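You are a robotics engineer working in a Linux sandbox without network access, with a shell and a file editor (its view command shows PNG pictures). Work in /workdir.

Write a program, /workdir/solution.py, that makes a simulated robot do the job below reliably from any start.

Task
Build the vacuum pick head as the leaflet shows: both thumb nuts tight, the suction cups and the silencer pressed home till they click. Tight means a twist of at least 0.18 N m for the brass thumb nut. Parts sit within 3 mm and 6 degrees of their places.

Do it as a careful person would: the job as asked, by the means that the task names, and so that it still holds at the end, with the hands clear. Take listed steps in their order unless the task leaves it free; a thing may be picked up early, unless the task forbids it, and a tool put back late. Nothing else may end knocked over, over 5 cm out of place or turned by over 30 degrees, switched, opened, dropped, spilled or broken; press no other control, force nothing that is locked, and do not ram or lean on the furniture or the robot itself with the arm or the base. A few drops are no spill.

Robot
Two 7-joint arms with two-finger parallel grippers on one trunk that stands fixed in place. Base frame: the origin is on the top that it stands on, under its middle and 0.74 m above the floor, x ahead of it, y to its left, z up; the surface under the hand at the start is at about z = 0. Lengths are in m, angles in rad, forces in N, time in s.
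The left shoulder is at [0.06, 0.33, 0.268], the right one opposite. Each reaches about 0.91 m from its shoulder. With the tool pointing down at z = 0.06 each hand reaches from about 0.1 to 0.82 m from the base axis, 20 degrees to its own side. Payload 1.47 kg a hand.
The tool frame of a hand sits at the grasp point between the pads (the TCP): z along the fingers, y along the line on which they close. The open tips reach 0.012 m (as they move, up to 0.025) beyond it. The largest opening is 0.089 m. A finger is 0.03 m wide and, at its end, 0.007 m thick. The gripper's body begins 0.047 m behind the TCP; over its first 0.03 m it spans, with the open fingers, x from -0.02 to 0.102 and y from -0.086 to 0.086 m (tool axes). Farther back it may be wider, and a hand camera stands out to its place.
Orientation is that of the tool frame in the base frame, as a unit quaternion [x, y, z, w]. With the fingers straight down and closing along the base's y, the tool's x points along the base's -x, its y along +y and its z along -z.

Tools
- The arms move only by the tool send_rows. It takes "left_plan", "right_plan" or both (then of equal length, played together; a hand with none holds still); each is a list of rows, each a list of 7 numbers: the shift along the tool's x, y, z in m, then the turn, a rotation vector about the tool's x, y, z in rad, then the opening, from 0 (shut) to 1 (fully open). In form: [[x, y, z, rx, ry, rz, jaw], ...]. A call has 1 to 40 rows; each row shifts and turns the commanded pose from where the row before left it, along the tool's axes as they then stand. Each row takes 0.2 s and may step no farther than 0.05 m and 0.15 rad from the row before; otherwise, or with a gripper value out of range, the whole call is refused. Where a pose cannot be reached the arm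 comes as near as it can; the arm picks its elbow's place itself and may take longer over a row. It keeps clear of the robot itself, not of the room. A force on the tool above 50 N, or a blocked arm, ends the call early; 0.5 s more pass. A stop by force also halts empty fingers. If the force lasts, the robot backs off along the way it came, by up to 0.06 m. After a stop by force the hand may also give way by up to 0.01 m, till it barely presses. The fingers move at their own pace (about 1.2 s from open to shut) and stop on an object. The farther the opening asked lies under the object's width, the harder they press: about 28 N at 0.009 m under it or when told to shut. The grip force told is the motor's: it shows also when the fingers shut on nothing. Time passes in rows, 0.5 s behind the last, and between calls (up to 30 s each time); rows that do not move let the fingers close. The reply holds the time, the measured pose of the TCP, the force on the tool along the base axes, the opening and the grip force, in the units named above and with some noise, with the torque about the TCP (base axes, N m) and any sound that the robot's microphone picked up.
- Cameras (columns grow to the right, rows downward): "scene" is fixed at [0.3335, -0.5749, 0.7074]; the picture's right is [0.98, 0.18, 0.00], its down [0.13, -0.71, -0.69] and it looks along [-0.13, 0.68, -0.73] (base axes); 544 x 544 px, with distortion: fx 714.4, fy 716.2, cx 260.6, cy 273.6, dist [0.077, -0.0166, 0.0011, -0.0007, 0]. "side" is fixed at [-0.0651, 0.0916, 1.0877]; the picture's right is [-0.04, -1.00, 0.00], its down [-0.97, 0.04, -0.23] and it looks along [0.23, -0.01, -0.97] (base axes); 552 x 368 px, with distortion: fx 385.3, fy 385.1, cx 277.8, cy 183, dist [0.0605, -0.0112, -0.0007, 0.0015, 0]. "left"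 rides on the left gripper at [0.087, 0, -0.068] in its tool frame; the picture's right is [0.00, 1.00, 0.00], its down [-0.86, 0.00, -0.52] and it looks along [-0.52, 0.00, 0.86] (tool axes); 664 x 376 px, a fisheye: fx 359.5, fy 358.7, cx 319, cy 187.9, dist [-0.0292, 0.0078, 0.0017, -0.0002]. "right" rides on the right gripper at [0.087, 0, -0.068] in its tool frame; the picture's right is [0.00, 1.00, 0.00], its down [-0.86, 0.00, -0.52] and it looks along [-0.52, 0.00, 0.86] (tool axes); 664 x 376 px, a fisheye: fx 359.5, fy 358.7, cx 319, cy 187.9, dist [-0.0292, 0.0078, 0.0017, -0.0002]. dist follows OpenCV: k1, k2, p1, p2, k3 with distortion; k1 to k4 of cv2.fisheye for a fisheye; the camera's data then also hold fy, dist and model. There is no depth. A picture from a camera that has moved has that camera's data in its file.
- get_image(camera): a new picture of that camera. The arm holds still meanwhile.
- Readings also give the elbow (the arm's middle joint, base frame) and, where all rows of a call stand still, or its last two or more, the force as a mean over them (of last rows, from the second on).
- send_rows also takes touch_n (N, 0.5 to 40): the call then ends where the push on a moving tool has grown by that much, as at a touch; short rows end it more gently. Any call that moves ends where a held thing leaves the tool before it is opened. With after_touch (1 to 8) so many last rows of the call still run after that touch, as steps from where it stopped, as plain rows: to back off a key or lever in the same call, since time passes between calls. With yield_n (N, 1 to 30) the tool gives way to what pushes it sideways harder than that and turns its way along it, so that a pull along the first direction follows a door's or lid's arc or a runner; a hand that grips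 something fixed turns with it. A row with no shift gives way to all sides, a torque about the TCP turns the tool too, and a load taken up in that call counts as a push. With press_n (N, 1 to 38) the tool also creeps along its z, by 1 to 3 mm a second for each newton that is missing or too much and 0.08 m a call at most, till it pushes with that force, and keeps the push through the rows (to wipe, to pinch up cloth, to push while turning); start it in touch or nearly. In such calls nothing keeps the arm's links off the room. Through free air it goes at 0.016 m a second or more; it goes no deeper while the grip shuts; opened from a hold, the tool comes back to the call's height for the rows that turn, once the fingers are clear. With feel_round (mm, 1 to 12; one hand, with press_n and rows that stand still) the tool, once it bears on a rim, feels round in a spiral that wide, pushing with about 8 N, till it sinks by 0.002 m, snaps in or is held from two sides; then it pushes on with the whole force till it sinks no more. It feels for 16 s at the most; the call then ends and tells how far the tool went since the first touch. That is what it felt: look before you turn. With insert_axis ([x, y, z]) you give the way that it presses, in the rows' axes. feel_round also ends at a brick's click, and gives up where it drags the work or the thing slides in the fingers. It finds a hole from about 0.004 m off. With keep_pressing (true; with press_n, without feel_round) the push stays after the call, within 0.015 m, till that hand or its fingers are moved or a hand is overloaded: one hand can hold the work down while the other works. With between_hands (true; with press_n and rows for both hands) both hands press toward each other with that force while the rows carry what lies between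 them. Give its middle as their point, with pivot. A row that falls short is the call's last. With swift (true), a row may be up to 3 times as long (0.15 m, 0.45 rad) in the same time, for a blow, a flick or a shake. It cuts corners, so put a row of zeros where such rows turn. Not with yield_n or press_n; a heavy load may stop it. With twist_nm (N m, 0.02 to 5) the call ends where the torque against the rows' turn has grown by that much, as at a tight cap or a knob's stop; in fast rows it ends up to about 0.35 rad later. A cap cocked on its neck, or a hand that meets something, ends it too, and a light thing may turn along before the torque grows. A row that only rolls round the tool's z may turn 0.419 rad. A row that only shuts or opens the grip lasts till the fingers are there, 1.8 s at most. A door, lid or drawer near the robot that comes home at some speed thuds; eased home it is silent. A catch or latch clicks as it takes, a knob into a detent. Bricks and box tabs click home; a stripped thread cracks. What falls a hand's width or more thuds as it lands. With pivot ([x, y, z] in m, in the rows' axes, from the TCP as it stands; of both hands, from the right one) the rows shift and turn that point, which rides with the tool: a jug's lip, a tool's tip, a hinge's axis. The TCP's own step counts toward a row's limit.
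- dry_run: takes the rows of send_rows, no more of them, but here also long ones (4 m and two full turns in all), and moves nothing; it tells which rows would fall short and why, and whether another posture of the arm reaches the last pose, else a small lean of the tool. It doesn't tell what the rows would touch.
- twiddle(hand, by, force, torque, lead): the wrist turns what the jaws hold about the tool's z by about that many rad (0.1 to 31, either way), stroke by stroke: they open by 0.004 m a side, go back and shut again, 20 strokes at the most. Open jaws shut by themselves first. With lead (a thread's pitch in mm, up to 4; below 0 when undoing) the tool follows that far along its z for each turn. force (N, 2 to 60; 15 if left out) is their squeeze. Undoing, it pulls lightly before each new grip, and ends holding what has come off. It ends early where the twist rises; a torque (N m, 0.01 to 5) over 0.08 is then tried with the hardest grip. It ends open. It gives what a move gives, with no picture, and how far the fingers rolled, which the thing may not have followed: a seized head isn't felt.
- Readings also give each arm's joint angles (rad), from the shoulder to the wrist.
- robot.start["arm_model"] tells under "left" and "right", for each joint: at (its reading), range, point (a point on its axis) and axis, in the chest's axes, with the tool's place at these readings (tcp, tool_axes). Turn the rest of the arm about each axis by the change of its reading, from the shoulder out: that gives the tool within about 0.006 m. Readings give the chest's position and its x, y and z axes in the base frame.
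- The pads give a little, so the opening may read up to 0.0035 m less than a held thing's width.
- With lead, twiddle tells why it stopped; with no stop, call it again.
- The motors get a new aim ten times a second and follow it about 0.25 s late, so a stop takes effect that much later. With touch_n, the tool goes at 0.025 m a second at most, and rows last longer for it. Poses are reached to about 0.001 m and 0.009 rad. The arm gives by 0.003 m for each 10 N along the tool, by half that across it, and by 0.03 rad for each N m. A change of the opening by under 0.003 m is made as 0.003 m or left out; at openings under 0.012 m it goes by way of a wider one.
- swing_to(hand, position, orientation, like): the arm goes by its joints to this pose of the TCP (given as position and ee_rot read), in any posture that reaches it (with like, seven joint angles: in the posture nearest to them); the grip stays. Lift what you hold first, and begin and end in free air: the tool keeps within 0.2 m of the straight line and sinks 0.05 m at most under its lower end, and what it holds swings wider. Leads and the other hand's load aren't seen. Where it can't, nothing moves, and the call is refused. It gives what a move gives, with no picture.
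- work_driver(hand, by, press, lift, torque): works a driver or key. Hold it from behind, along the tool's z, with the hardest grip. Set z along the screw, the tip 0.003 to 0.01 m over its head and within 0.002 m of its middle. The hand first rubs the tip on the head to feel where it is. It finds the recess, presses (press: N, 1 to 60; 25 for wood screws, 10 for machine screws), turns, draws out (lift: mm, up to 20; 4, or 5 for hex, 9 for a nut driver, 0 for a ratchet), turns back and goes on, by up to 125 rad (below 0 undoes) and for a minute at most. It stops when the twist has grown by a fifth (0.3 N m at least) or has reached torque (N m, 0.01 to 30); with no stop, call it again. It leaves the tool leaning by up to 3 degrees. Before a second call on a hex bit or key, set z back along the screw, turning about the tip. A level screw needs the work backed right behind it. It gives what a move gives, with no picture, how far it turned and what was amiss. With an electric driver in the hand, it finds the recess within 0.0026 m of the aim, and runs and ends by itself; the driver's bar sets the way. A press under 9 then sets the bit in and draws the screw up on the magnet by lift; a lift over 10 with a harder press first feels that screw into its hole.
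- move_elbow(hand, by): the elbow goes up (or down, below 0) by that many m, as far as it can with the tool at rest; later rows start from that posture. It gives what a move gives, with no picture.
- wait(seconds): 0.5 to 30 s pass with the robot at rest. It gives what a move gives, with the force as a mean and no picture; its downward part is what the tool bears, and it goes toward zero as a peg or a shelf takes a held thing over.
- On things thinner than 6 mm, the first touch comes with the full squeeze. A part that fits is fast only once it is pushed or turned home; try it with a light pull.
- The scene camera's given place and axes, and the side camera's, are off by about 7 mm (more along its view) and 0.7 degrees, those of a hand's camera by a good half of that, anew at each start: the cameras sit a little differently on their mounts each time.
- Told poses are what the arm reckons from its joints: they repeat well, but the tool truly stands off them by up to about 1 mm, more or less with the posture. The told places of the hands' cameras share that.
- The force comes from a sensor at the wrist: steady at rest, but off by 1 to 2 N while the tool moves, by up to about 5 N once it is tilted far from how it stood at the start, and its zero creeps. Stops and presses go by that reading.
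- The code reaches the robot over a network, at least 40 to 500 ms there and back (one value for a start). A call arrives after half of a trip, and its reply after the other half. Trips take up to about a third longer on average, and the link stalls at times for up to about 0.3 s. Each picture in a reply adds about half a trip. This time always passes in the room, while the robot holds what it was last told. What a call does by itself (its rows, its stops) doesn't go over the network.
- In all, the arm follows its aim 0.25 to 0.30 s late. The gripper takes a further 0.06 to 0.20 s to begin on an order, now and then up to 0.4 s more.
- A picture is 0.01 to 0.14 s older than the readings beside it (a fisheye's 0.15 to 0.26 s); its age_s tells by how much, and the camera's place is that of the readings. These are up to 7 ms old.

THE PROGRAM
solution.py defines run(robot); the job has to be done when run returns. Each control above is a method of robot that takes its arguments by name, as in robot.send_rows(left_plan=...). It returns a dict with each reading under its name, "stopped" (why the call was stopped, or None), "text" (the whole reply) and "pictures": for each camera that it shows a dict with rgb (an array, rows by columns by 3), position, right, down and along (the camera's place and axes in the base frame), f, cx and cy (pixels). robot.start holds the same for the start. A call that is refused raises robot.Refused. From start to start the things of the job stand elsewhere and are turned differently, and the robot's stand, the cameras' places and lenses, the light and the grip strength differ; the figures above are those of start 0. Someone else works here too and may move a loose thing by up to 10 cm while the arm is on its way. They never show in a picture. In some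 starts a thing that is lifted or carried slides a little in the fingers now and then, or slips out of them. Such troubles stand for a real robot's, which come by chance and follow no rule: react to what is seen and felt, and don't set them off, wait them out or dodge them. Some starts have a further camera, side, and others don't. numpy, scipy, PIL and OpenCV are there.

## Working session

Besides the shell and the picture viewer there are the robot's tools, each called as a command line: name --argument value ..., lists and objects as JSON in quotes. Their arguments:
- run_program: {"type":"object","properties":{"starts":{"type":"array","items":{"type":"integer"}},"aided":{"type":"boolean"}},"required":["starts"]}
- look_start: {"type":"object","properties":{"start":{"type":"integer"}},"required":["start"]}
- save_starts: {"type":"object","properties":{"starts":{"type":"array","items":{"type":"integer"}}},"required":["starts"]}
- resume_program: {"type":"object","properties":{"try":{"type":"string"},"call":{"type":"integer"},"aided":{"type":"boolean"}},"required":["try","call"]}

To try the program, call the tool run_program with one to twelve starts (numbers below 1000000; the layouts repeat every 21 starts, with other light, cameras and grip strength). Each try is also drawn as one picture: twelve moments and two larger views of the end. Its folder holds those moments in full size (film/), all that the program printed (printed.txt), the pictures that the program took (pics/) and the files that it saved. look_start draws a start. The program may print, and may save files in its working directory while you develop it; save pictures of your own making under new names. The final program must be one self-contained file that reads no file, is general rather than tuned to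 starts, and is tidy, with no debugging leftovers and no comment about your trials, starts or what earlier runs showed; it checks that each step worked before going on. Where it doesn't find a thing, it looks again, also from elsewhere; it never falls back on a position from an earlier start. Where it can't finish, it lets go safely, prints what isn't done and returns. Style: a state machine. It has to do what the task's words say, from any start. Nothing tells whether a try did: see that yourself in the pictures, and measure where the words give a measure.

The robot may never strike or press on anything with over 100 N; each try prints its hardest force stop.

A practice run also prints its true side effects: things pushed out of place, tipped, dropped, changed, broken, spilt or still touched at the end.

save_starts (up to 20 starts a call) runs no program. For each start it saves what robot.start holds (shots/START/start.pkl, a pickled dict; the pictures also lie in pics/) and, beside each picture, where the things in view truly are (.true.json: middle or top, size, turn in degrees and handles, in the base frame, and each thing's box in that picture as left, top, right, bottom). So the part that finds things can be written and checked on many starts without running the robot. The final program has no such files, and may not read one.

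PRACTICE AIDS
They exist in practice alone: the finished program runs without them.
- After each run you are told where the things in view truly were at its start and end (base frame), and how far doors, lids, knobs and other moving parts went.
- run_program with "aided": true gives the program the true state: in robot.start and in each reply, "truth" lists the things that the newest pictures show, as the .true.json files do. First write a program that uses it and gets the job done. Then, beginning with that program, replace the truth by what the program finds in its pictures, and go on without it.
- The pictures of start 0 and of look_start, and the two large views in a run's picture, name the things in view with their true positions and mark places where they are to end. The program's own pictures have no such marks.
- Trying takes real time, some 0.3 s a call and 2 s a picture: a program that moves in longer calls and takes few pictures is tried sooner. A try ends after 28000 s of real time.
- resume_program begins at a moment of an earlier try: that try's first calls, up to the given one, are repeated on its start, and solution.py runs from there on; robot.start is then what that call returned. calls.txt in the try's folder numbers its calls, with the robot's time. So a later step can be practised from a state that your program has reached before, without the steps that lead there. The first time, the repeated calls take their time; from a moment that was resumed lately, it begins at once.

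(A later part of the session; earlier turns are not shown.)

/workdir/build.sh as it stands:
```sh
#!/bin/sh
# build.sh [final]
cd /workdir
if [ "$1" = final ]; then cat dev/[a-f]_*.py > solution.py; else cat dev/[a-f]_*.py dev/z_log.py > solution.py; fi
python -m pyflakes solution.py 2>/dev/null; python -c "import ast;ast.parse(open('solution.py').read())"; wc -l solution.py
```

run_program --starts '[230,231,232,233,234,235,236,237,238,239,240,241]' --aided false

```text
start 230: the program ran to its end; ended at 676 s after 466 calls; force stops 0; side effects: none; picture: runs/046_start230/film.png
truly, at the start (base frame, m): sintered filter middle [0.022, 0.106, 0.007], turned 148.0 degrees; hard gasket middle [0.12, 0.598, 0.016], turned -103.0 degrees; cup plate middle [0.205, 0.616, 0.024], turned 72.0 degrees; brass thumb nut middle [0.113, -0.19, 0.008], turned 50.0 degrees; brass thumb nut middle [0.211, -0.242, 0.008], turned -116.0 degrees; suction cup middle [0.158, -0.006, 0.012], turned -26.0 degrees; suction cup middle [0.293, 0.236, 0.012], turned 40.0 degrees; suction cup middle [0.329, 0.048, 0.012], turned -47.0 degrees; suction cup middle [0.057, 0.074, 0.025], turned 161.0 degrees; suction cup middle [0.261, 0.078, 0.028], turned -10.0 degrees; plug-in silencer middle [0.062, -0.072, 0.02], turned 146.0 degrees; pick head leaflet middle [0.515, 0.168, 0.133], turned -89.0 degrees; peg board middle [0.269, -0.021, 0.011], turned -92.0 degrees; plate rest middle [0.164, 0.588, 0.007], turned -103.0 degrees; vacuum manifold middle [0.16, 0.235, 0.024], turned -90.0 degrees
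truly, at the end (base frame, m): sintered filter middle [0.34, -0.117, 0.021], turned 90.0 degrees; hard gasket middle [0.34, -0.116, 0.026], turned 90.0 degrees; cup plate middle [0.341, -0.117, 0.038], turned -90.0 degrees; brass thumb nut middle [0.34, -0.213, 0.044], turned 57.0 degrees; brass thumb nut middle [0.341, -0.019, 0.044], turned -90.0 degrees; suction cup middle [0.341, -0.117, 0.052], turned -42.0 degrees; suction cup middle [0.341, -0.167, 0.052], turned -37.0 degrees; suction cup middle [0.341, -0.067, 0.052], turned -47.0 degrees; suction cup middle [0.341, -0.142, 0.052], turned 163.0 degrees; suction cup middle [0.341, -0.092, 0.052], turned -84.0 degrees; plug-in silencer middle [0.34, -0.262, 0.035], turned -123.0 degrees
Done: filter in its pocket (seen)
Done: gasket over the studs (seen)
Done: cup plate over the studs (seen)
Done: thumb nut 1 tight (0.31 N m)
Done: thumb nut 2 tight (0.38 N m)
Done: suction cup 1 clicked home (heard)
Done: suction cup 2 clicked home (heard)
Done: suction cup 3 clicked home (heard)
Done: suction cup 4 clicked home (heard)
Done: suction cup 5 clicked home (heard)
Done: silencer clicked home (heard)
The pick head is built.

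start 231: the program ran to its end; ended at 940 s after 569 calls; force stops 0; side effects: none; picture: runs/046_start231/film.png
truly, at the start (base frame, m): sintered filter middle [0.086, 0.188, 0.007], turned 98.0 degrees; hard gasket middle [0.146, 0.509, 0.016], turned -104.0 degrees; cup plate middle [0.284, 0.415, 0.017], turned 62.0 degrees; brass thumb nut middle [0.329, -0.019, 0.008], turned -9.0 degrees; brass thumb nut middle [0.071, 0.05, 0.008], turned 70.0 degrees; suction cup middle [0.009, 0.226, 0.012], turned 172.0 degrees; suction cup middle [0.343, -0.138, 0.012], turned 131.0 degrees; suction cup middle [0.281, 0.267, 0.012], turned 166.0 degrees; suction cup middle [0.159, -0.252, 0.012], turned 103.0 degrees; suction cup middle [0.091, 0.023, 0.007], turned 29.0 degrees; plug-in silencer middle [0.079, -0.158, 0.02], turned -20.0 degrees; pick head leaflet middle [0.482, 0.109, 0.133], turned -94.0 degrees; peg board middle [0.25, -0.075, 0.011], turned -90.0 degrees; vacuum manifold middle [0.16, 0.235, 0.024], turned -90.0 degrees; plate rest middle [0.19, 0.498, 0.007], turned -104.0 degrees
truly, at the end (base frame, m): sintered filter middle [0.262, 0.155, 0.021], turned -152.0 degrees; hard gasket middle [0.263, 0.155, 0.026], turned -151.0 degrees; cup plate middle [0.263, 0.156, 0.038], turned 28.0 degrees; brass thumb nut middle [0.347, 0.202, 0.044], turned -13.0 degrees; brass thumb nut middle [0.177, 0.109, 0.044], turned 139.0 degrees; suction cup middle [0.307, 0.179, 0.052], turned 139.0 degrees; suction cup middle [0.285, 0.167, 0.052], turned 130.0 degrees; suction cup middle [0.241, 0.144, 0.052], turned 5.0 degrees; suction cup middle [0.263, 0.156, 0.052], turned 106.0 degrees; suction cup middle [0.219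, 0.132, 0.052], turned -44.0 degrees; plug-in silencer middle [0.134, 0.085, 0.035], turned -50.0 degrees
Done: filter in its pocket (seen)
Done: gasket over the studs (seen)
Done: cup plate over the studs (seen)
Done: thumb nut 1 tight (0.30 N m)
Done: thumb nut 2 tight (0.37 N m)
GRASP: the fingers shut on 0.0000 m instead of the suction cup
Done: suction cup 1 clicked home (heard)
Done: suction cup 2 clicked home (heard)
Done: suction cup 3 clicked home (heard)
Done: suction cup 4 clicked home (heard)
CARRY: the suction cup is not in the fingers
Done: suction cup 5 clicked home (heard)
Done: silencer clicked home (heard)
The pick head is built.

start 232: the program ran to its end; ended at 872 s after 556 calls; force stops 0; side effects: none; picture: runs/046_start232/film.png
truly, at the start (base frame, m): sintered filter middle [0.029, -0.634, 0.007], turned 47.0 degrees; hard gasket middle [0.211, 0.042, 0.016], turned -73.0 degrees; cup plate middle [0.265, 0.109, 0.022], turned 120.0 degrees; brass thumb nut middle [0.059, -0.444, 0.008], turned -12.0 degrees; brass thumb nut middle [0.083, -0.497, 0.008], turned 74.0 degrees; suction cup middle [0.251, -0.654, 0.012], turned -31.0 degrees; suction cup middle [0.101, -0.222, 0.012], turned -8.0 degrees; suction cup middle [0.117, -0.672, 0.012], turned 9.0 degrees; suction cup middle [0.331, -0.317, 0.012], turned 12.0 degrees; suction cup middle [0.082, -0.615, 0.012], turned -77.0 degrees; plug-in silencer middle [0.22, -0.302, 0.02], turned -167.0 degrees; pick head leaflet middle [0.516, -0.243, 0.133], turned -93.0 degrees; plate rest middle [0.254, 0.055, 0.007], turned -73.0 degrees; peg board middle [0.217, -0.632, 0.011], turned -97.0 degrees
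truly, at the end (base frame, m): sintered filter middle [0.264, -0.137, 0.021], turned -180.0 degrees; hard gasket middle [0.263, -0.138, 0.026], turned -180.0 degrees; cup plate middle [0.263, -0.138, 0.038], turned -180.0 degrees; brass thumb nut middle [0.166, -0.139, 0.044], turned -137.0 degrees; brass thumb nut middle [0.36, -0.138, 0.044], turned 62.0 degrees; suction cup middle [0.263, -0.138, 0.052], turned 134.0 degrees; suction cup middle [0.313, -0.138, 0.052], turned -51.0 degrees; suction cup middle [0.213, -0.138, 0.052], turned 23.0 degrees; suction cup middle [0.288, -0.138, 0.052], turned -34.0 degrees; suction cup middle [0.238, -0.138, 0.052], turned -63.0 degrees; plug-in silencer middle [0.117, -0.139, 0.035], turned -151.0 degrees
Done: filter in its pocket (seen)
Done: gasket over the studs (seen)
Done: cup plate over the studs (seen)
GRASP: stopped in row 4 (right hand): the held thing left the tool; the commanded pose is now the measured one
Done: thumb nut 1 tight (0.35 N m)
APPROACH: no grasp stands up to a closer look
Done: thumb nut 2 tight (0.32 N m)
Done: suction cup 1 clicked home (heard)
Done: suction cup 2 clicked home (heard)
Done: suction cup 3 clicked home (heard)
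Done: suction cup 4 clicked home (heard)
Done: suction cup 5 clicked home (heard)
Done: silencer clicked home (heard)
The pick head is built.

start 233: the program ran to its end; ended at 1605 s after 931 calls; force stops 0; side effects: none; picture: runs/046_start233/film.png
truly, at the start (base frame, m): sintered filter middle [0.128, -0.215, 0.007], turned -144.0 degrees; hard gasket middle [0.068, 0.528, 0.016], turned -72.0 degrees; cup plate middle [0.13, 0.606, 0.023], turned -85.0 degrees; brass thumb nut middle [0.377, -0.107, 0.008], turned 59.0 degrees; brass thumb nut middle [0.036, 0.186, 0.008], turned 118.0 degrees; suction cup middle [0.241, -0.233, 0.012], turned 48.0 degrees; suction cup middle [0.228, 0.153, 0.012], turned -111.0 degrees; suction cup middle [0.338, -0.191, 0.012], turned -91.0 degrees; suction cup middle [0.071, 0.107, 0.012], turned 89.0 degrees; suction cup middle [0.224, 0.204, 0.012], turned 138.0 degrees; plug-in silencer middle [0.197, 0.023, 0.02], turned 168.0 degrees; pick head leaflet middle [0.453, 0.262, 0.133], turned -78.0 degrees; peg board middle [0.25, -0.075, 0.011], turned -90.0 degrees; plate rest middle [0.111, 0.543, 0.007], turned -72.0 degrees
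truly, at the end (base frame, m): sintered filter middle [0.421, -0.152, 0.021], turned -103.0 degrees; hard gasket middle [0.421, -0.152, 0.026], turned -103.0 degrees; cup plate middle [0.421, -0.152, 0.038], turned -103.0 degrees; brass thumb nut middle [0.442, -0.057, 0.044], turned 58.0 degrees; brass thumb nut middle [0.399, -0.247, 0.044], turned -34.0 degrees; suction cup middle [0.41, -0.2, 0.052], turned 152.0 degrees; suction cup middle [0.427, -0.127, 0.052], turned -16.0 degrees; suction cup middle [0.432, -0.103, 0.052], turned -118.0 degrees; suction cup middle [0.415, -0.176, 0.052], turned -178.0 degrees; suction cup middle [0.421, -0.152, 0.052], turned -147.0 degrees; plug-in silencer middle [0.388, -0.294, 0.035], turned -131.0 degrees
GRASP: stopped in row 6 (right hand): the held thing left the tool; the commanded pose is now the measured one
Done: filter in its pocket (seen)
Done: gasket over the studs (seen)
Done: cup plate over the studs (seen)
Done: thumb nut 1 tight (0.33 N m)
Done: thumb nut 2 tight (0.35 N m)
Done: suction cup 1 clicked home (heard)
CARRY: the suction cup is not in the fingers
CHOOSE: the suction cup does not show clearly
GRASP: the fingers met something above the suction cup
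CHOOSE: the suction cup does not show clearly
CHOOSE: the suction cup does not show clearly
CHOOSE: the suction cup does not show clearly
CHOOSE: the suction cup does not show clearly
CHOOSE: the suction cup does not show clearly
CHOOSE: the suction cup does not show clearly
APPROACH: no grasp stands up to a closer look
GRASP: the fingers met something above the suction cup
CHOOSE: the suction cup does not show clearly
Done: suction cup 2 clicked home (heard)
CHOOSE: the suction cup does not show clearly
GRASP: the fingers shut on 0.0000 m instead of the suction cup
CHOOSE: the suction cup does not show clearly
CHOOSE: the suction cup does not show clearly
Done: suction cup 3 clicked home (heard)
Done: suction cup 4 clicked home (heard)
Done: suction cup 5 clicked home (heard)
Done: silencer clicked home (heard)
The pick head is built.

start 234: the program ran to its end; ended at 1313 s after 630 calls; force stops 0; side effects: none; picture: runs/046_start234/film.png
truly, at the start (base frame, m): sintered filter middle [0.078, 0.139, 0.007], turned -96.0 degrees; hard gasket middle [0.028, 0.544, 0.016], turned -81.0 degrees; cup plate middle [0.197, 0.53, 0.01], turned 126.0 degrees; brass thumb nut middle [0.346, 0.025, 0.008], turned -5.0 degrees; brass thumb nut middle [0.242, 0.197, 0.008], turned -164.0 degrees; suction cup middle [0.026, 0.1, 0.012], turned 113.0 degrees; suction cup middle [0.337, 0.311, 0.012], turned 30.0 degrees; suction cup middle [0.007, 0.183, 0.012], turned -136.0 degrees; suction cup middle [0.207, -0.224, 0.012], turned 1.0 degrees; suction cup middle [0.02, -0.143, 0.012], turned 19.0 degrees; plug-in silencer middle [0.073, -0.02, 0.02], turned -38.0 degrees; pick head leaflet middle [0.53, 0.207, 0.133], turned -98.0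 degrees; peg board middle [0.25, -0.075, 0.011], turned -90.0 degrees; vacuum manifold middle [0.16, 0.234, 0.024], turned -90.0 degrees; plate rest middle [0.072, 0.551, 0.007], turned -81.0 degrees
truly, at the end (base frame, m): sintered filter middle [0.337, -0.153, 0.021], turned -92.0 degrees; hard gasket middle [0.328, -0.153, 0.039], turned -87.0 degrees; cup plate middle [0.197, 0.53, 0.01], turned 126.0 degrees; brass thumb nut middle [0.346, 0.025, 0.008], turned -5.0 degrees; brass thumb nut middle [0.242, 0.197, 0.008], turned -164.0 degrees; suction cup middle [0.026, 0.1, 0.012], turned 113.0 degrees; suction cup middle [0.337, 0.311, 0.012], turned 30.0 degrees; suction cup middle [0.007, 0.183, 0.012], turned -136.0 degrees; suction cup middle [0.207, -0.224, 0.012], turned 1.0 degrees; suction cup middle [0.02, -0.143, 0.012], turned 19.0 degrees; plug-in silencer middle [0.073, -0.02, 0.02], turned -38.0 degrees
RELEASE: the filter is not home
RELEASE: the filter is not home
RELEASE: the filter is not home
Done: filter in its pocket (seen)
RELEASE: the gasket is not home
RELEASE: the gasket is not home
RELEASE: the gasket is not home
RELEASE: the gasket is not home
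RELEASE: the gasket is not home
RELEASE: the gasket is not home
RELEASE: the gasket is not home
RELEASE: the gasket is not home
RELEASE: the gasket is not home
RELEASE: the gasket is not home
RELEASE: the gasket is not home
RELEASE: the gasket is not home
RELEASE: the gasket is not home
RELEASE: the gasket is not home
RELEASE: the gasket is not home
Not done: gasket over the studs, cup plate over the studs, thumb nut 1 tight, thumb nut 2 tight, suction cup 1 clicked home, suction cup 2 clicked home, suction cup 3 clicked home, suction cup 4 clicked home, suction cup 5 clicked home, silencer clicked home

start 235: the program ran to its end; ended at 766 s after 530 calls; force stops 0; side effects: none; picture: runs/046_start235/film.png
truly, at the start (base frame, m): sintered filter middle [0.07, -0.193, 0.007], turned 97.0 degrees; hard gasket middle [0.112, 0.556, 0.016], turned -81.0 degrees; cup plate middle [0.261, 0.401, 0.018], turned -84.0 degrees; brass thumb nut middle [0.323, 0.124, 0.008], turned -91.0 degrees; brass thumb nut middle [0.056, 0.076, 0.008], turned 73.0 degrees; suction cup middle [0.319, -0.186, 0.012], turned -167.0 degrees; suction cup middle [0.3, -0.033, 0.012], turned 25.0 degrees; suction cup middle [0.253, 0.153, 0.012], turned 45.0 degrees; suction cup middle [0.178, -0.238, 0.012], turned 131.0 degrees; suction cup middle [0.228, -0.202, 0.028], turned 4.0 degrees; plug-in silencer middle [0.219, 0.088, 0.02], turned -151.0 degrees; pick head leaflet middle [0.489, 0.2, 0.133], turned -87.0 degrees; peg board middle [0.233, -0.088, 0.011], turned -88.0 degrees; vacuum manifold middle [0.16, 0.235, 0.024], turned -90.0 degrees; plate rest middle [0.156, 0.563, 0.007], turned -81.0 degrees
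truly, at the end (base frame, m): sintered filter middle [0.386, -0.159, 0.021], turned 120.0 degrees; hard gasket middle [0.387, -0.159, 0.026], turned 120.0 degrees; cup plate middle [0.387, -0.16, 0.038], turned 120.0 degrees; brass thumb nut middle [0.339, -0.075, 0.044], turned -146.0 degrees; brass thumb nut middle [0.435, -0.243, 0.044], turned 172.0 degrees; suction cup middle [0.362, -0.116, 0.052], turned -152.0 degrees; suction cup middle [0.374, -0.138, 0.052], turned -18.0 degrees; suction cup middle [0.412, -0.203, 0.052], turned 42.0 degrees; suction cup middle [0.399, -0.181, 0.052], turned 131.0 degrees; suction cup middle [0.387, -0.16, 0.052], turned 44.0 degrees; plug-in silencer middle [0.46, -0.285, 0.035], turned -90.0 degrees
Done: filter in its pocket (seen)
Done: gasket over the studs (seen)
Done: cup plate over the studs (seen)
CARRY: the thumb nut is not in the fingers
Done: thumb nut 1 tight (0.34 N m)
Done: thumb nut 2 tight (0.36 N m)
Done: suction cup 1 clicked home (heard)
Done: suction cup 2 clicked home (heard)
Done: suction cup 3 clicked home (heard)
Done: suction cup 4 clicked home (heard)
Done: suction cup 5 clicked home (heard)
Done: silencer clicked home (heard)
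The pick head is built.

start 236: the program ran to its end; ended at 729 s after 482 calls; force stops 0; side effects: none; picture: runs/046_start236/film.png
truly, at the start (base frame, m): sintered filter middle [0.301, 0.4, 0.007], turned 102.0 degrees; hard gasket middle [0.223, -0.137, 0.016], turned 74.0 degrees; cup plate middle [0.163, -0.093, 0.024], turned 69.0 degrees; brass thumb nut middle [0.243, 0.426, 0.008], turned -107.0 degrees; brass thumb nut middle [0.316, 0.246, 0.008], turned -108.0 degrees; suction cup middle [0.292, 0.445, 0.025], turned -111.0 degrees; suction cup middle [0.324, 0.418, 0.012], turned -25.0 degrees; suction cup middle [0.196, 0.584, 0.012], turned 74.0 degrees; suction cup middle [0.016, 0.656, 0.012], turned -175.0 degrees; suction cup middle [0.026, 0.411, 0.012], turned -171.0 degrees; plug-in silencer middle [0.191, 0.619, 0.02], turned -174.0 degrees; peg board middle [0.1, 0.525, 0.011], turned 90.0 degrees; vacuum manifold middle [0.19, 0.215, 0.024], turned 90.0 degrees; plate rest middle [0.18, -0.124, 0.007], turned 74.0 degrees
truly, at the end (base frame, m): sintered filter middle [0.292, 0.081, 0.021], turned 106.0 degrees; hard gasket middle [0.292, 0.082, 0.026], turned 105.0 degrees; cup plate middle [0.292, 0.082, 0.038], turned 105.0 degrees; brass thumb nut middle [0.318, -0.011, 0.044], turned -148.0 degrees; brass thumb nut middle [0.267, 0.176, 0.044], turned -142.0 degrees; suction cup middle [0.292, 0.082, 0.052], turned -141.0 degrees; suction cup middle [0.279, 0.131, 0.052], turned -107.0 degrees; suction cup middle [0.299, 0.058, 0.052], turned -132.0 degrees; suction cup middle [0.305, 0.034, 0.052], turned 95.0 degrees; suction cup middle [0.286, 0.106, 0.052], turned 6.0 degrees; plug-in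 silencer middle [0.331, -0.059, 0.035], turned -176.0 degrees
Done: filter in its pocket (seen)
Done: gasket over the studs (seen)
Done: cup plate over the studs (seen)
Done: thumb nut 1 tight (0.35 N m)
Done: thumb nut 2 tight (0.33 N m)
Done: suction cup 1 clicked home (heard)
Done: suction cup 2 clicked home (heard)
Done: suction cup 3 clicked home (heard)
Done: suction cup 4 clicked home (heard)
Done: suction cup 5 clicked home (heard)
Done: silencer clicked home (heard)
The pick head is built.

start 237: the program ran to its end; ended at 659 s after 432 calls; force stops 0; side effects: none; picture: runs/046_start237/film.png
truly, at the start (base frame, m): sintered filter middle [0.035, -0.128, 0.007], turned 7.0 degrees; hard gasket middle [0.294, -0.499, 0.016], turned 62.0 degrees; cup plate middle [0.195, -0.507, 0.022], turned -89.0 degrees; brass thumb nut middle [0.204, 0.027, 0.008], turned -144.0 degrees; brass thumb nut middle [0.278, -0.133, 0.008], turned -70.0 degrees; suction cup middle [0.278, -0.057, 0.012], turned -41.0 degrees; suction cup middle [0.259, 0.048, 0.012], turned 85.0 degrees; suction cup middle [0.337, -0.094, 0.012], turned 139.0 degrees; suction cup middle [0.295, 0.156, 0.012], turned 36.0 degrees; suction cup middle [0.28, 0.241, 0.012], turned -163.0 degrees; plug-in silencer middle [0.217, 0.158, 0.02], turned 79.0 degrees; plate rest middle [0.253, -0.478, 0.007], turned 62.0 degrees; vacuum manifold middle [0.19, -0.184, 0.024], turned 90.0 degrees
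truly, at the end (base frame, m): sintered filter middle [-0.047, -0.598, 0.021], turned -180.0 degrees; hard gasket middle [-0.046, -0.598, 0.026], turned 0.0 degrees; cup plate middle [-0.046, -0.598, 0.038], turned -180.0 degrees; brass thumb nut middle [0.051, -0.598, 0.044], turned -176.0 degrees; brass thumb nut middle [-0.143, -0.599, 0.044], turned -144.0 degrees; suction cup middle [-0.071, -0.598, 0.052], turned -176.0 degrees; suction cup middle [-0.046, -0.598, 0.052], turned -66.0 degrees; suction cup middle [-0.096, -0.599, 0.052], turned 20.0 degrees; suction cup middle [-0.021, -0.598, 0.052], turned -114.0 degrees; suction cup middle [0.004, -0.598, 0.052], turned 45.0 degrees; plug-in silencer middle [0.1, -0.598, 0.035], turned 65.0 degrees; vacuum manifold middle [-0.022, -0.598, 0.024], turned 0.0 degrees; dispenser pump middle [0.065, 0.76, 0.064], turned 90.0 degrees
CARRY: the filter is not in the fingers
Done: filter in its pocket (seen)
Done: gasket over the studs (seen)
Done: cup plate over the studs (seen)
Done: thumb nut 1 tight (0.35 N m)
Done: thumb nut 2 tight (0.31 N m)
Done: suction cup 1 clicked home (heard)
Done: suction cup 2 clicked home (heard)
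Done: suction cup 3 clicked home (heard)
Done: suction cup 4 clicked home (heard)
Done: suction cup 5 clicked home (heard)
Done: silencer clicked home (heard)
The pick head is built.

start 238: the program ran to its end; ended at 1158 s after 711 calls; force stops 0; side effects: none; picture: runs/046_start238/film.png
truly, at the start (base frame, m): sintered filter middle [0.061, -0.722, 0.007], turned 42.0 degrees; hard gasket middle [0.134, 0.056, 0.016], turned -90.0 degrees; cup plate middle [0.277, 0.012, 0.01], turned 114.0 degrees; brass thumb nut middle [0.059, -0.192, 0.008], turned 71.0 degrees; brass thumb nut middle [0.277, -0.403, 0.008], turned -101.0 degrees; suction cup middle [0.085, -0.624, 0.012], turned -37.0 degrees; suction cup middle [0.237, -0.767, 0.012], turned 132.0 degrees; suction cup middle [0.291, -0.285, 0.012], turned 50.0 degrees; suction cup middle [0.107, -0.563, 0.012], turned 164.0 degrees; suction cup middle [0.229, -0.337, 0.012], turned -133.0 degrees; plug-in silencer middle [0.139, -0.601, 0.02], turned 59.0 degrees; pick head leaflet middle [0.515, -0.228, 0.133], turned -82.0 degrees; peg board middle [0.25, -0.575, 0.011], turned -90.0 degrees; plate rest middle [0.179, 0.056, 0.007], turned -90.0 degrees
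truly, at the end (base frame, m): sintered filter middle [0.358, 0.148, 0.021], turned 150.0 degrees; hard gasket middle [0.358, 0.148, 0.026], turned -30.0 degrees; cup plate middle [0.358, 0.148, 0.038], turned 150.0 degrees; brass thumb nut middle [0.442, 0.1, 0.044], turned 51.0 degrees; brass thumb nut middle [0.274, 0.196, 0.044], turned 13.0 degrees; suction cup middle [0.379, 0.135, 0.052], turned 141.0 degrees; suction cup middle [0.401, 0.123, 0.052], turned -94.0 degrees; suction cup middle [0.314, 0.172, 0.052], turned 64.0 degrees; suction cup middle [0.358, 0.148, 0.052], turned 164.0 degrees; suction cup middle [0.336, 0.16, 0.052], turned 16.0 degrees; plug-in silencer middle [0.485, 0.075, 0.035], turned 180.0 degrees
GRASP: the arm cannot go all the way down
GRASP: the arm cannot go all the way down
Done: filter in its pocket (seen)
Done: gasket over the studs (seen)
GRASP: stopped in row 4 (right hand): the held thing left the tool; the commanded pose is now the measured one
Done: cup plate over the studs (seen)
GRASP: stopped in row 4 (right hand): the held thing left the tool; the commanded pose is now the measured one
Done: thumb nut 1 tight (0.36 N m)
Done: thumb nut 2 tight (0.35 N m)
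Done: suction cup 1 clicked home (heard)
Done: suction cup 2 clicked home (heard)
Done: suction cup 3 clicked home (heard)
Done: suction cup 4 clicked home (heard)
Done: suction cup 5 clicked home (heard)
Done: silencer clicked home (heard)
The pick head is built.

start 239: the program ran to its end; ended at 755 s after 491 calls; force stops 0; side effects: none; picture: runs/046_start239/film.png
truly, at the start (base frame, m): sintered filter middle [0.076, -0.07, 0.007], turned -86.0 degrees; hard gasket middle [0.157, 0.56, 0.016], turned -113.0 degrees; cup plate middle [0.24, 0.525, 0.024], turned -113.0 degrees; brass thumb nut middle [0.081, -0.178, 0.008], turned 162.0 degrees; brass thumb nut middle [0.071, 0.048, 0.008], turned 129.0 degrees; suction cup middle [0.032, -0.067, 0.012], turned -2.0 degrees; suction cup middle [0.185, -0.043, 0.012], turned 41.0 degrees; suction cup middle [0.279, 0.129, 0.012], turned -56.0 degrees; suction cup middle [0.254, -0.272, 0.012], turned -178.0 degrees; suction cup middle [0.303, -0.189, 0.012], turned 70.0 degrees; plug-in silencer middle [0.12, -0.068, 0.02], turned -75.0 degrees; pick head leaflet middle [0.486, 0.135, 0.133], turned -97.0 degrees; peg board middle [0.25, -0.075, 0.011], turned -90.0 degrees; vacuum manifold middle [0.16, 0.234, 0.024], turned -90.0 degrees
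truly, at the end (base frame, m): sintered filter middle [0.242, 0.182, 0.021], turned -134.0 degrees; hard gasket middle [0.242, 0.183, 0.026], turned -134.0 degrees; cup plate middle [0.243, 0.183, 0.038], turned -134.0 degrees; brass thumb nut middle [0.174, 0.113, 0.044], turned 117.0 degrees; brass thumb nut middle [0.31, 0.252, 0.044], turned -142.0 degrees; suction cup middle [0.243, 0.183, 0.052], turned 104.0 degrees; suction cup middle [0.225, 0.165, 0.052], turned 121.0 degrees; suction cup middle [0.208, 0.147, 0.052], turned -69.0 degrees; suction cup middle [0.277, 0.219, 0.052], turned 168.0 degrees; suction cup middle [0.26, 0.201, 0.052], turned 117.0 degrees; plug-in silencer middle [0.344, 0.287, 0.035], turned -60.0 degrees
Done: filter in its pocket (seen)
Done: gasket over the studs (seen)
Done: cup plate over the studs (seen)
Done: thumb nut 1 tight (0.31 N m)
Done: thumb nut 2 tight (0.32 N m)
Done: suction cup 1 clicked home (heard)
Done: suction cup 2 clicked home (heard)
Done: suction cup 3 clicked home (heard)
Done: suction cup 4 clicked home (heard)
Done: suction cup 5 clicked home (heard)
Done: silencer clicked home (heard)
The pick head is built.

start 240: the program ran to its end; ended at 841 s after 485 calls; force stops 0; side effects: none; picture: runs/046_start240/film.png
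truly, at the start (base frame, m): sintered filter middle [0.351, -0.102, 0.007], turned 60.0 degrees; hard gasket middle [0.147, 0.57, 0.016], turned -92.0 degrees; cup plate middle [0.245, 0.531, 0.024], turned 78.0 degrees; brass thumb nut middle [0.11, 0.032, 0.008], turned -51.0 degrees; brass thumb nut middle [0.136, -0.032, 0.008], turned -165.0 degrees; suction cup middle [0.349, 0.204, 0.012], turned 151.0 degrees; suction cup middle [0.223, -0.172, 0.012], turned 50.0 degrees; suction cup middle [-0.037, 0.121, 0.012], turned -118.0 degrees; suction cup middle [0.203, -0.068, 0.012], turned -90.0 degrees; suction cup middle [0.338, -0.112, 0.025], turned -102.0 degrees; plug-in silencer middle [0.136, -0.226, 0.02], turned -114.0 degrees; pick head leaflet middle [0.496, 0.334, 0.133], turned -86.0 degrees; peg board middle [0.257, -0.062, 0.011], turned -90.0 degrees; vacuum manifold middle [0.16, 0.234, 0.024], turned -90.0 degrees
truly, at the end (base frame, m): sintered filter middle [0.305, 0.143, 0.021], turned 119.0 degrees; hard gasket middle [0.305, 0.143, 0.026], turned -61.0 degrees; cup plate middle [0.305, 0.143, 0.038], turned -61.0 degrees; brass thumb nut middle [0.353, 0.059, 0.044], turned -72.0 degrees; brass thumb nut middle [0.258, 0.227, 0.044], turned -179.0 degrees; suction cup middle [0.28, 0.187, 0.052], turned 136.0 degrees; suction cup middle [0.317, 0.122, 0.052], turned 149.0 degrees; suction cup middle [0.329, 0.1, 0.052], turned -148.0 degrees; suction cup middle [0.292, 0.165, 0.052], turned 29.0 degrees; suction cup middle [0.305, 0.143, 0.052], turned -103.0 degrees; plug-in silencer middle [0.377, 0.016, 0.035], turned -42.0 degrees
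Done: filter in its pocket (seen)
Done: gasket over the studs (seen)
Done: cup plate over the studs (seen)
Done: thumb nut 1 tight (0.36 N m)
Done: thumb nut 2 tight (0.34 N m)
Done: suction cup 1 clicked home (heard)
Done: suction cup 2 clicked home (heard)
Done: suction cup 3 clicked home (heard)
CARRY: the suction cup is not in the fingers
Done: suction cup 4 clicked home (heard)
Done: suction cup 5 clicked home (heard)
Done: silencer clicked home (heard)
The pick head is built.

start 241: the program ran to its end; ended at 736 s after 421 calls; force stops 0; side effects: none; picture: runs/046_start241/film.png
truly, at the start (base frame, m): sintered filter middle [0.205, 0.29, 0.007], turned 122.0 degrees; hard gasket middle [0.225, -0.584, 0.016], turned 91.0 degrees; cup plate middle [0.389, -0.561, 0.01], turned -78.0 degrees; brass thumb nut middle [0.289, -0.047, 0.008], turned 111.0 degrees; brass thumb nut middle [0.284, 0.062, 0.008], turned -112.0 degrees; suction cup middle [0.151, -0.197, 0.012], turned 169.0 degrees; suction cup middle [0.219, 0.103, 0.012], turned 7.0 degrees; suction cup middle [0.391, -0.172, 0.012], turned -4.0 degrees; suction cup middle [0.05, 0.124, 0.012], turned 39.0 degrees; suction cup middle [0.309, 0.145, 0.012], turned -96.0 degrees; plug-in silencer middle [0.061, 0.052, 0.02], turned -180.0 degrees; vacuum manifold middle [0.24, -0.235, 0.024], turned 90.0 degrees; peg board middle [0.15, 0.075, 0.011], turned 90.0 degrees
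truly, at the end (base frame, m): sintered filter middle [0.315, -0.241, 0.021], turned 121.0 degrees; hard gasket middle [0.315, -0.241, 0.026], turned 120.0 degrees; cup plate middle [0.315, -0.241, 0.038], turned -59.0 degrees; brass thumb nut middle [0.364, -0.325, 0.044], turned 21.0 degrees; brass thumb nut middle [0.265, -0.158, 0.044], turned 169.0 degrees; suction cup middle [0.34, -0.284, 0.052], turned 111.0 degrees; suction cup middle [0.315, -0.241, 0.052], turned -100.0 degrees; suction cup middle [0.327, -0.262, 0.052], turned 72.0 degrees; suction cup middle [0.289, -0.198, 0.052], turned -20.0 degrees; suction cup middle [0.302, -0.219, 0.052], turned 173.0 degrees; plug-in silencer middle [0.24, -0.115, 0.035], turned 165.0 degrees; dispenser pump middle [0.115, 0.71, 0.064], turned 90.0 degrees
GRASP: the fingers met something above the filter
Done: filter in its pocket (seen)
Done: gasket over the studs (seen)
Done: cup plate over the studs (seen)
Done: thumb nut 1 tight (0.27 N m)
Done: thumb nut 2 tight (0.34 N m)
Done: suction cup 1 clicked home (heard)
Done: suction cup 2 clicked home (heard)
Done: suction cup 3 clicked home (heard)
Done: suction cup 4 clicked home (heard)
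Done: suction cup 5 clicked home (heard)
Done: silencer clicked home (heard)
The pick head is built.
```

View /workdir/runs/046_start234/film.png

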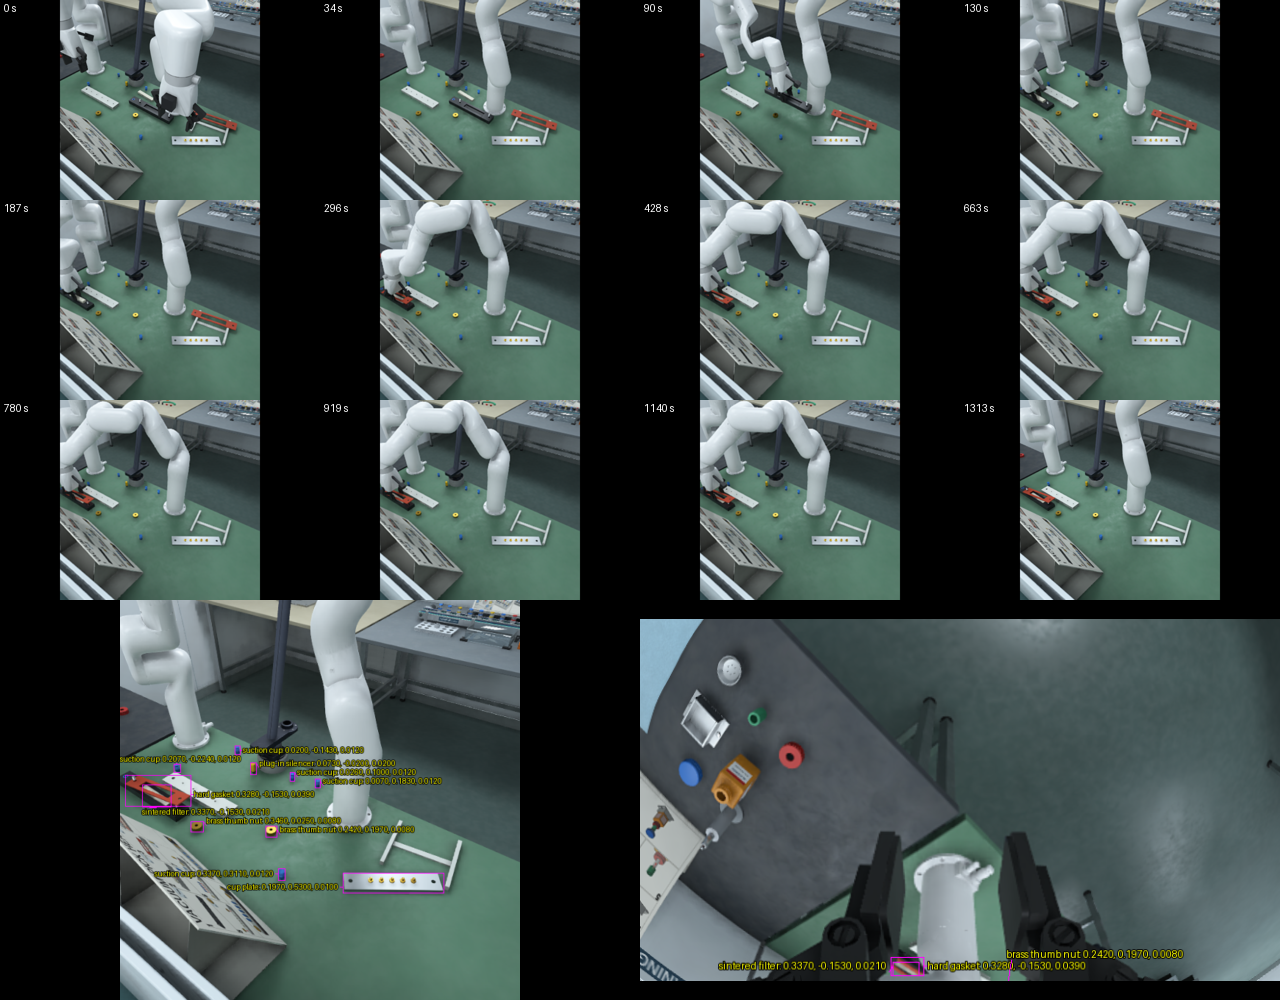

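```bash
cd /workdir/runs/046_start234; ls; ls pics | head -100; wc -l calls.txt; sed -n 1,20p calls.txt | cut -c1-200
```

```text
calls.txt
film
film.png
pics
printed.txt
solution.py
000_left.json
000_left.png
000_right.json
000_right.png
000_scene.json
000_scene.png
000_side.json
000_side.png
011_right.json
011_right.png
016_right.json
016_right.png
021_right.json
021_right.png
026_right.json
026_right.png
031_left.json
031_left.png
036_left.json
036_left.png
041_left.json
041_left.png
046_left.json
046_left.png
057_right.json
057_right.png
069_right.json
069_right.png
077_right.json
077_right.png
082_right.json
082_right.png
092_right.json
092_right.png
110_right.json
110_right.png
113_right.json
113_right.png
135_right.json
135_right.png
138_right.json
138_right.png
156_right.json
156_right.png
159_right.json
159_right.png
166_left.json
166_left.png
177_left.json
177_left.png
221_left.json
221_left.png
225_left.json
225_left.png
258_left.json
258_left.png
261_left.json
261_left.png
295_left.json
295_left.png
298_left.json
298_left.png
329_left.json
329_left.png
332_left.json
332_left.png
364_left.json
364_left.png
367_left.json
367_left.png
399_left.json
399_left.png
402_left.json
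402_left.png
432_left.json
432_left.png
435_left.json
435_left.png
462_left.json
462_left.png
465_left.json
465_left.png
497_left.json
497_left.png
500_left.json
500_left.png
528_left.json
528_left.png
531_left.json
531_left.png
559_left.json
559_left.png
562_left.json
562_left.png
591_left.json
591_left.png
594_left.json
594_left.png
623_left.json
623_left.png
630 calls.txt
1 0.9 s send_rows
2 2.2 s move_elbow
3 3.2 s send_rows
4 4.3 s move_elbow
5 8.1 s swing_to
6 11.6 s swing_to
7 13.6 s send_rows
8 14.8 s wait
9 15.1 s get_image
10 17.4 s swing_to
11 18.7 s send_rows
12 20.0 s wait
13 20.2 s get_image
14 22.6 s swing_to
15 23.9 s send_rows
16 25.2 s wait
17 25.4 s get_image
18 27.5 s swing_to
19 29.1 s send_rows
20 30.3 s wait
```

```bash
cd /workdir/runs/046_start234; python - <<'EOF'
import cv2,numpy as np
names=['082_right','092_right','110_right','113_right','135_right','156_right','159_right','177_left','221_left','225_left','258_left','261_left']
ims=[]
for n in names:
    im=cv2.imread(f'pics/{n}.png'); cv2.putText(im,n,(5,20),0,.7,(0,255,255),2); ims.append(im)
rows=[np.hstack(ims[i:i+3]) for i in range(0,12,3)]
cv2.imwrite('/workdir/tmp/m.png',np.vstack(rows))
EOF
cat pics/177_left.json; sed -n 60,230p calls.txt | awk '{printf "%s:%s:%s ", $1,$2,$4} END{print ""}'
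```

```text
{"position": [0.4164, -0.0377, 0.1693], "right": [1.0, -0.0037, -0.0009], "down": [-0.002, -0.6949, 0.7192], "along": [-0.0033, -0.7191, -0.6949], "f": 359.5, "cx": 319.0, "cy": 187.9, "fy": 358.7, "dist": [-0.0292, 0.0078, 0.0017, -0.0002], "model": "fisheye", "age_s": 0.201}60:104.8:wait 61:105.0:get_image 62:109.5:swing_to 63:111.1:send_rows 64:112.4:wait 65:112.6:get_image 66:113.6:dry_run 67:115.2:send_rows 68:117.0:send_rows 69:118.5:send_rows 70:120.1:send_rows 71:122.3:swing_to 72:123.6:wait 73:123.8:get_image 74:124.5:dry_run 75:126.5:send_rows 76:129.1:send_rows 77:130.1:send_rows 78:131.1:send_rows 79:132.1:send_rows 80:135.2:send_rows 81:138.8:send_rows 82:142.4:send_rows 83:146.0:send_rows 84:149.1:send_rows 85:150.9:send_rows 86:152.5:send_rows 87:153.7:wait 88:154.0:get_image 89:155.5:wait 90:156.8:wait 91:157.0:get_image 92:158.7:dry_run 93:160.3:send_rows 94:162.1:send_rows 95:163.7:send_rows 96:164.6:send_rows 97:165.6:send_rows 98:166.6:send_rows 99:167.6:send_rows 100:171.4:send_rows 101:174.9:send_rows 102:175.9:send_rows 103:179.7:send_rows 104:183.5:send_rows 105:187.2:send_rows 106:189.1:send_rows 107:190.6:send_rows 108:191.9:wait 109:192.1:get_image 110:193.6:wait 111:194.9:wait 112:195.2:get_image 113:196.9:dry_run 114:198.5:send_rows 115:200.5:send_rows 116:202.1:send_rows 117:203.0:send_rows 118:204.0:send_rows 119:207.2:send_rows 120:210.4:send_rows 121:213.9:send_rows 122:217.3:send_rows 123:220.5:send_rows 124:222.7:send_rows 125:224.3:send_rows 126:225.5:wait 127:225.8:get_image 128:227.3:wait 129:228.5:wait 130:228.8:get_image 131:232.9:swing_to 132:236.2:swing_to 133:238.3:swing_to 134:240.0:send_rows 135:241.3:wait 136:241.5:get_image 137:242.9:dry_run 138:244.5:send_rows 139:246.2:send_rows 140:248.4:send_rows 141:249.9:send_rows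 142:252.5:swing_to 143:255.0:swing_to 144:256.5:swing_to 145:257.8:wait 146:258.1:get_image 147:259.1:dry_run 148:261.1:send_rows 149:263.6:send_rows 150:264.7:send_rows 151:265.7:send_rows 152:266.7:send_rows 153:267.7:send_rows 154:268.6:send_rows 155:269.6:send_rows 156:270.6:send_rows 157:271.6:send_rows 158:272.6:send_rows 159:280.2:send_rows 160:281.5:send_rows 161:282.7:send_rows 162:283.7:send_rows 163:284.7:send_rows 164:285.7:send_rows 165:286.6:send_rows 166:287.6:send_rows 167:288.6:send_rows 168:296.2:send_rows 169:297.2:send_rows 170:298.2:send_rows 171:305.8:send_rows 172:307.1:send_rows 173:308.2:send_rows 174:309.2:send_rows 175:310.2:send_rows 176:311.1:send_rows 177:318.7:send_rows 178:319.7:send_rows 179:320.7:send_rows 180:321.7:send_rows 181:322.6:send_rows 182:330.2:send_rows 183:331.6:send_rows 184:333.2:send_rows 185:334.4:wait 186:334.7:get_image 187:336.2:wait 188:337.5:wait 189:337.7:get_image 190:338.7:dry_run 191:340.3:send_rows 192:342.3:send_rows 193:344.4:send_rows 194:345.4:send_rows 195:346.4:send_rows 196:347.4:send_rows 197:354.9:send_rows 198:356.2:send_rows 199:357.4:send_rows 200:358.4:send_rows 201:359.4:send_rows 202:367.0:send_rows 203:368.4:send_rows 204:369.5:send_rows 205:370.5:send_rows 206:371.5:send_rows 207:379.1:send_rows 208:380.4:send_rows 209:381.5:send_rows 210:382.5:send_rows 211:390.1:send_rows 212:391.5:send_rows 213:392.6:send_rows 214:393.6:send_rows 215:401.2:send_rows 216:402.6:send_rows 217:404.2:send_rows 218:405.4:wait 219:405.7:get_image 220:407.2:wait 221:408.4:wait 222:408.7:get_image 223:410.8:dry_run 224:412.6:send_rows 225:414.5:send_rows 226:416.5:send_rows 227:417.7:send_rows 228:418.9:send_rows 229:419.9:send_rows 230:427.5:send_rows 
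```

View /workdir/tmp/m.png

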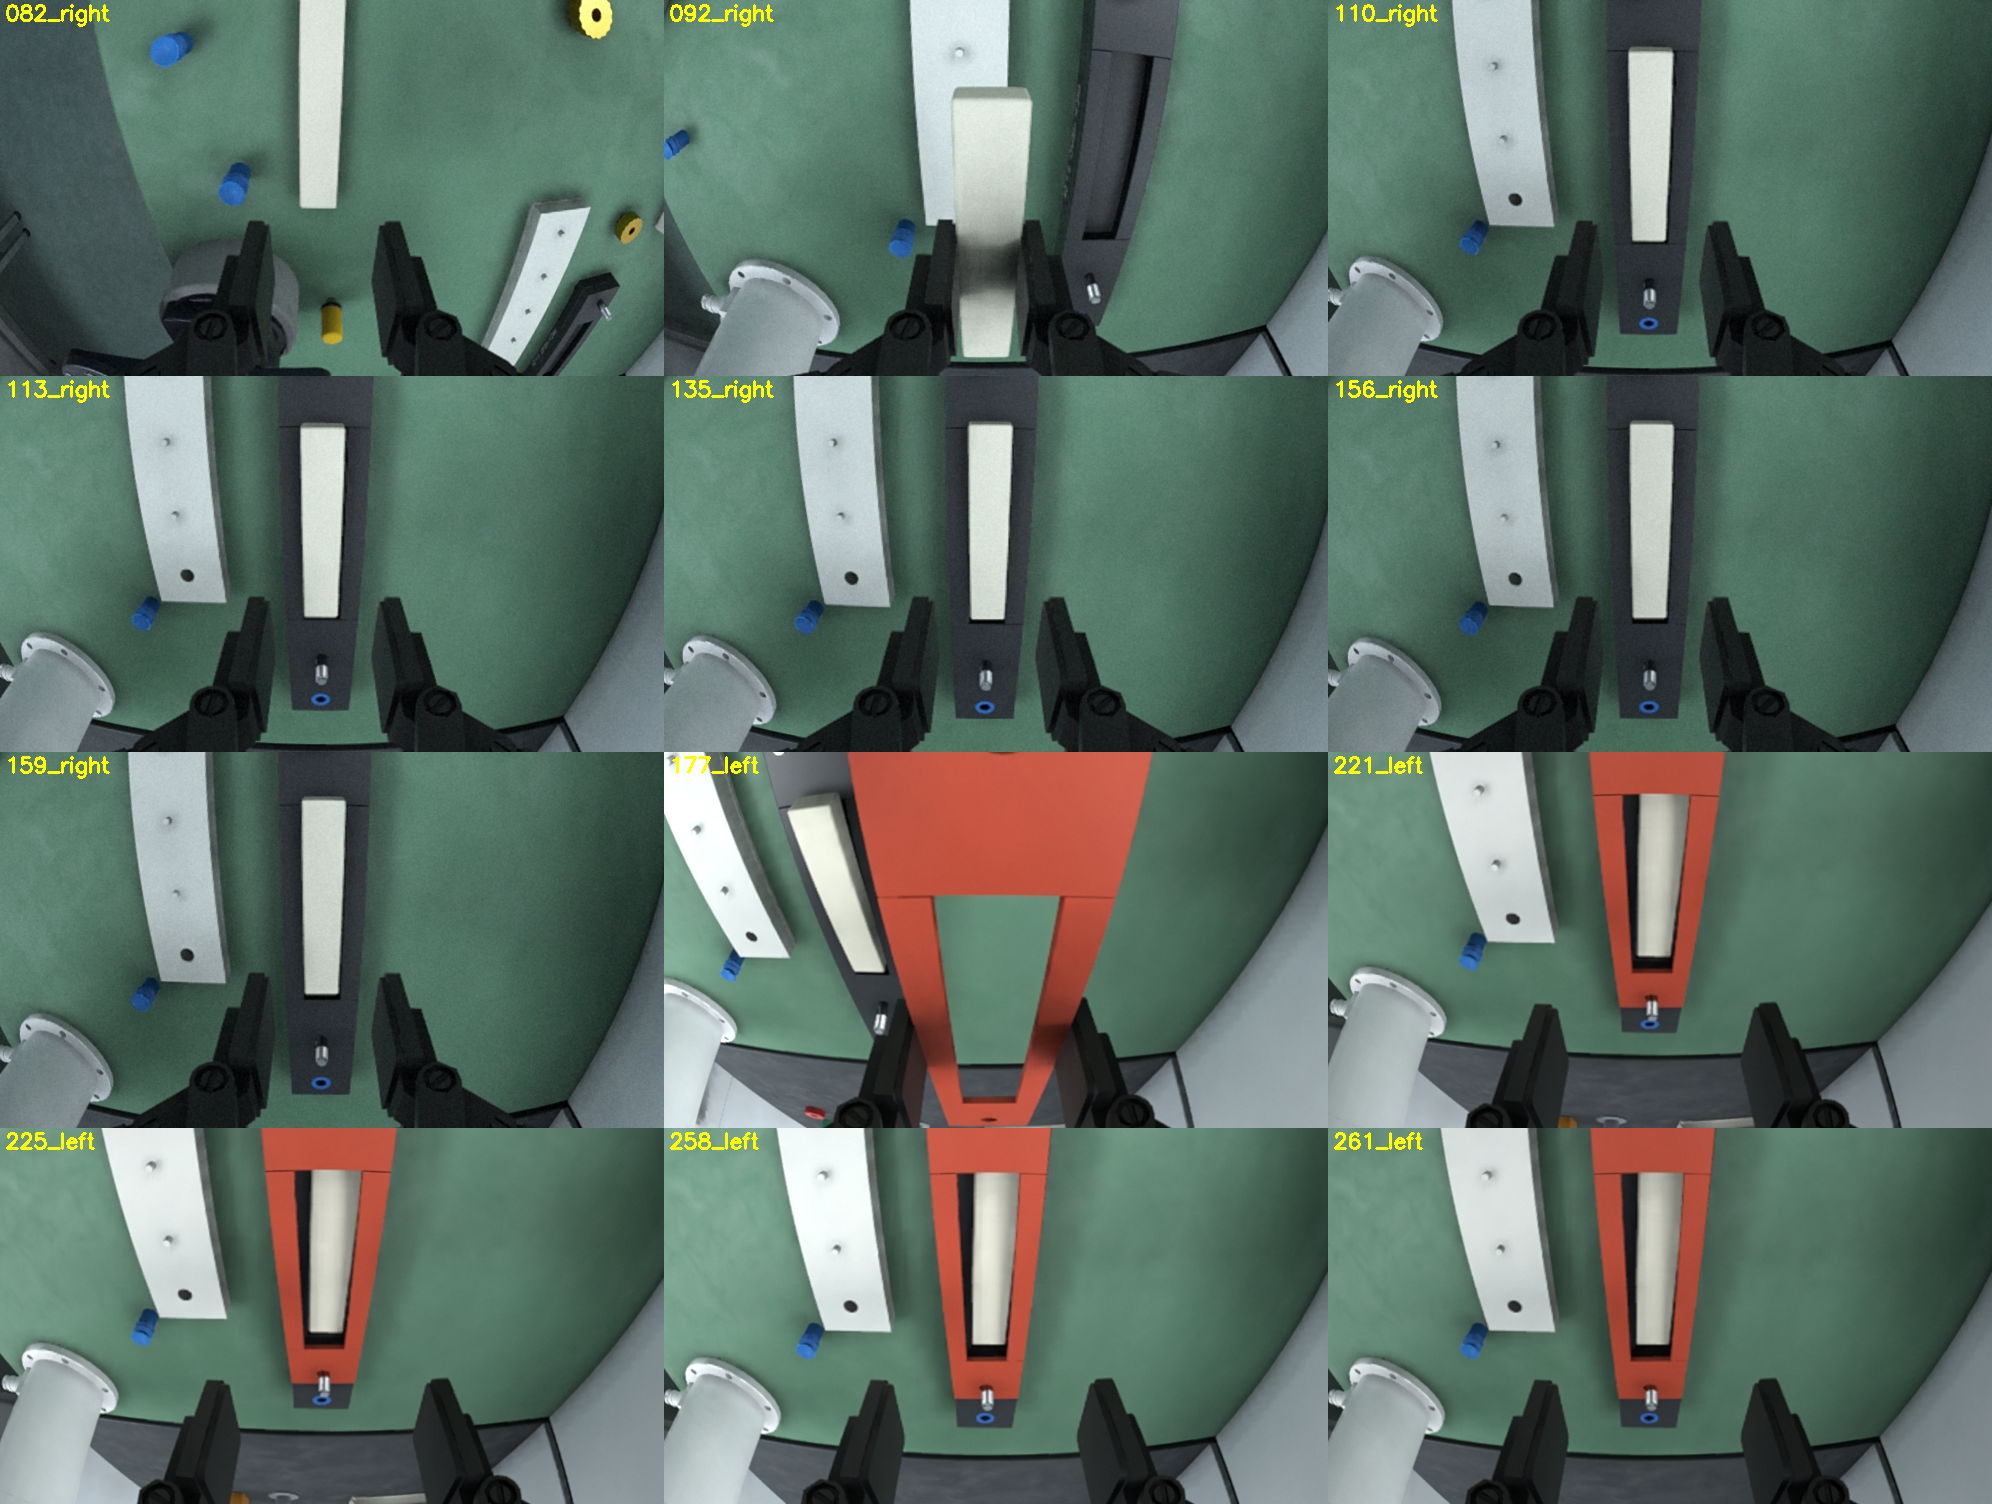

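```bash
cd /workdir
./build.sh
```

```text
2491 solution.py
```

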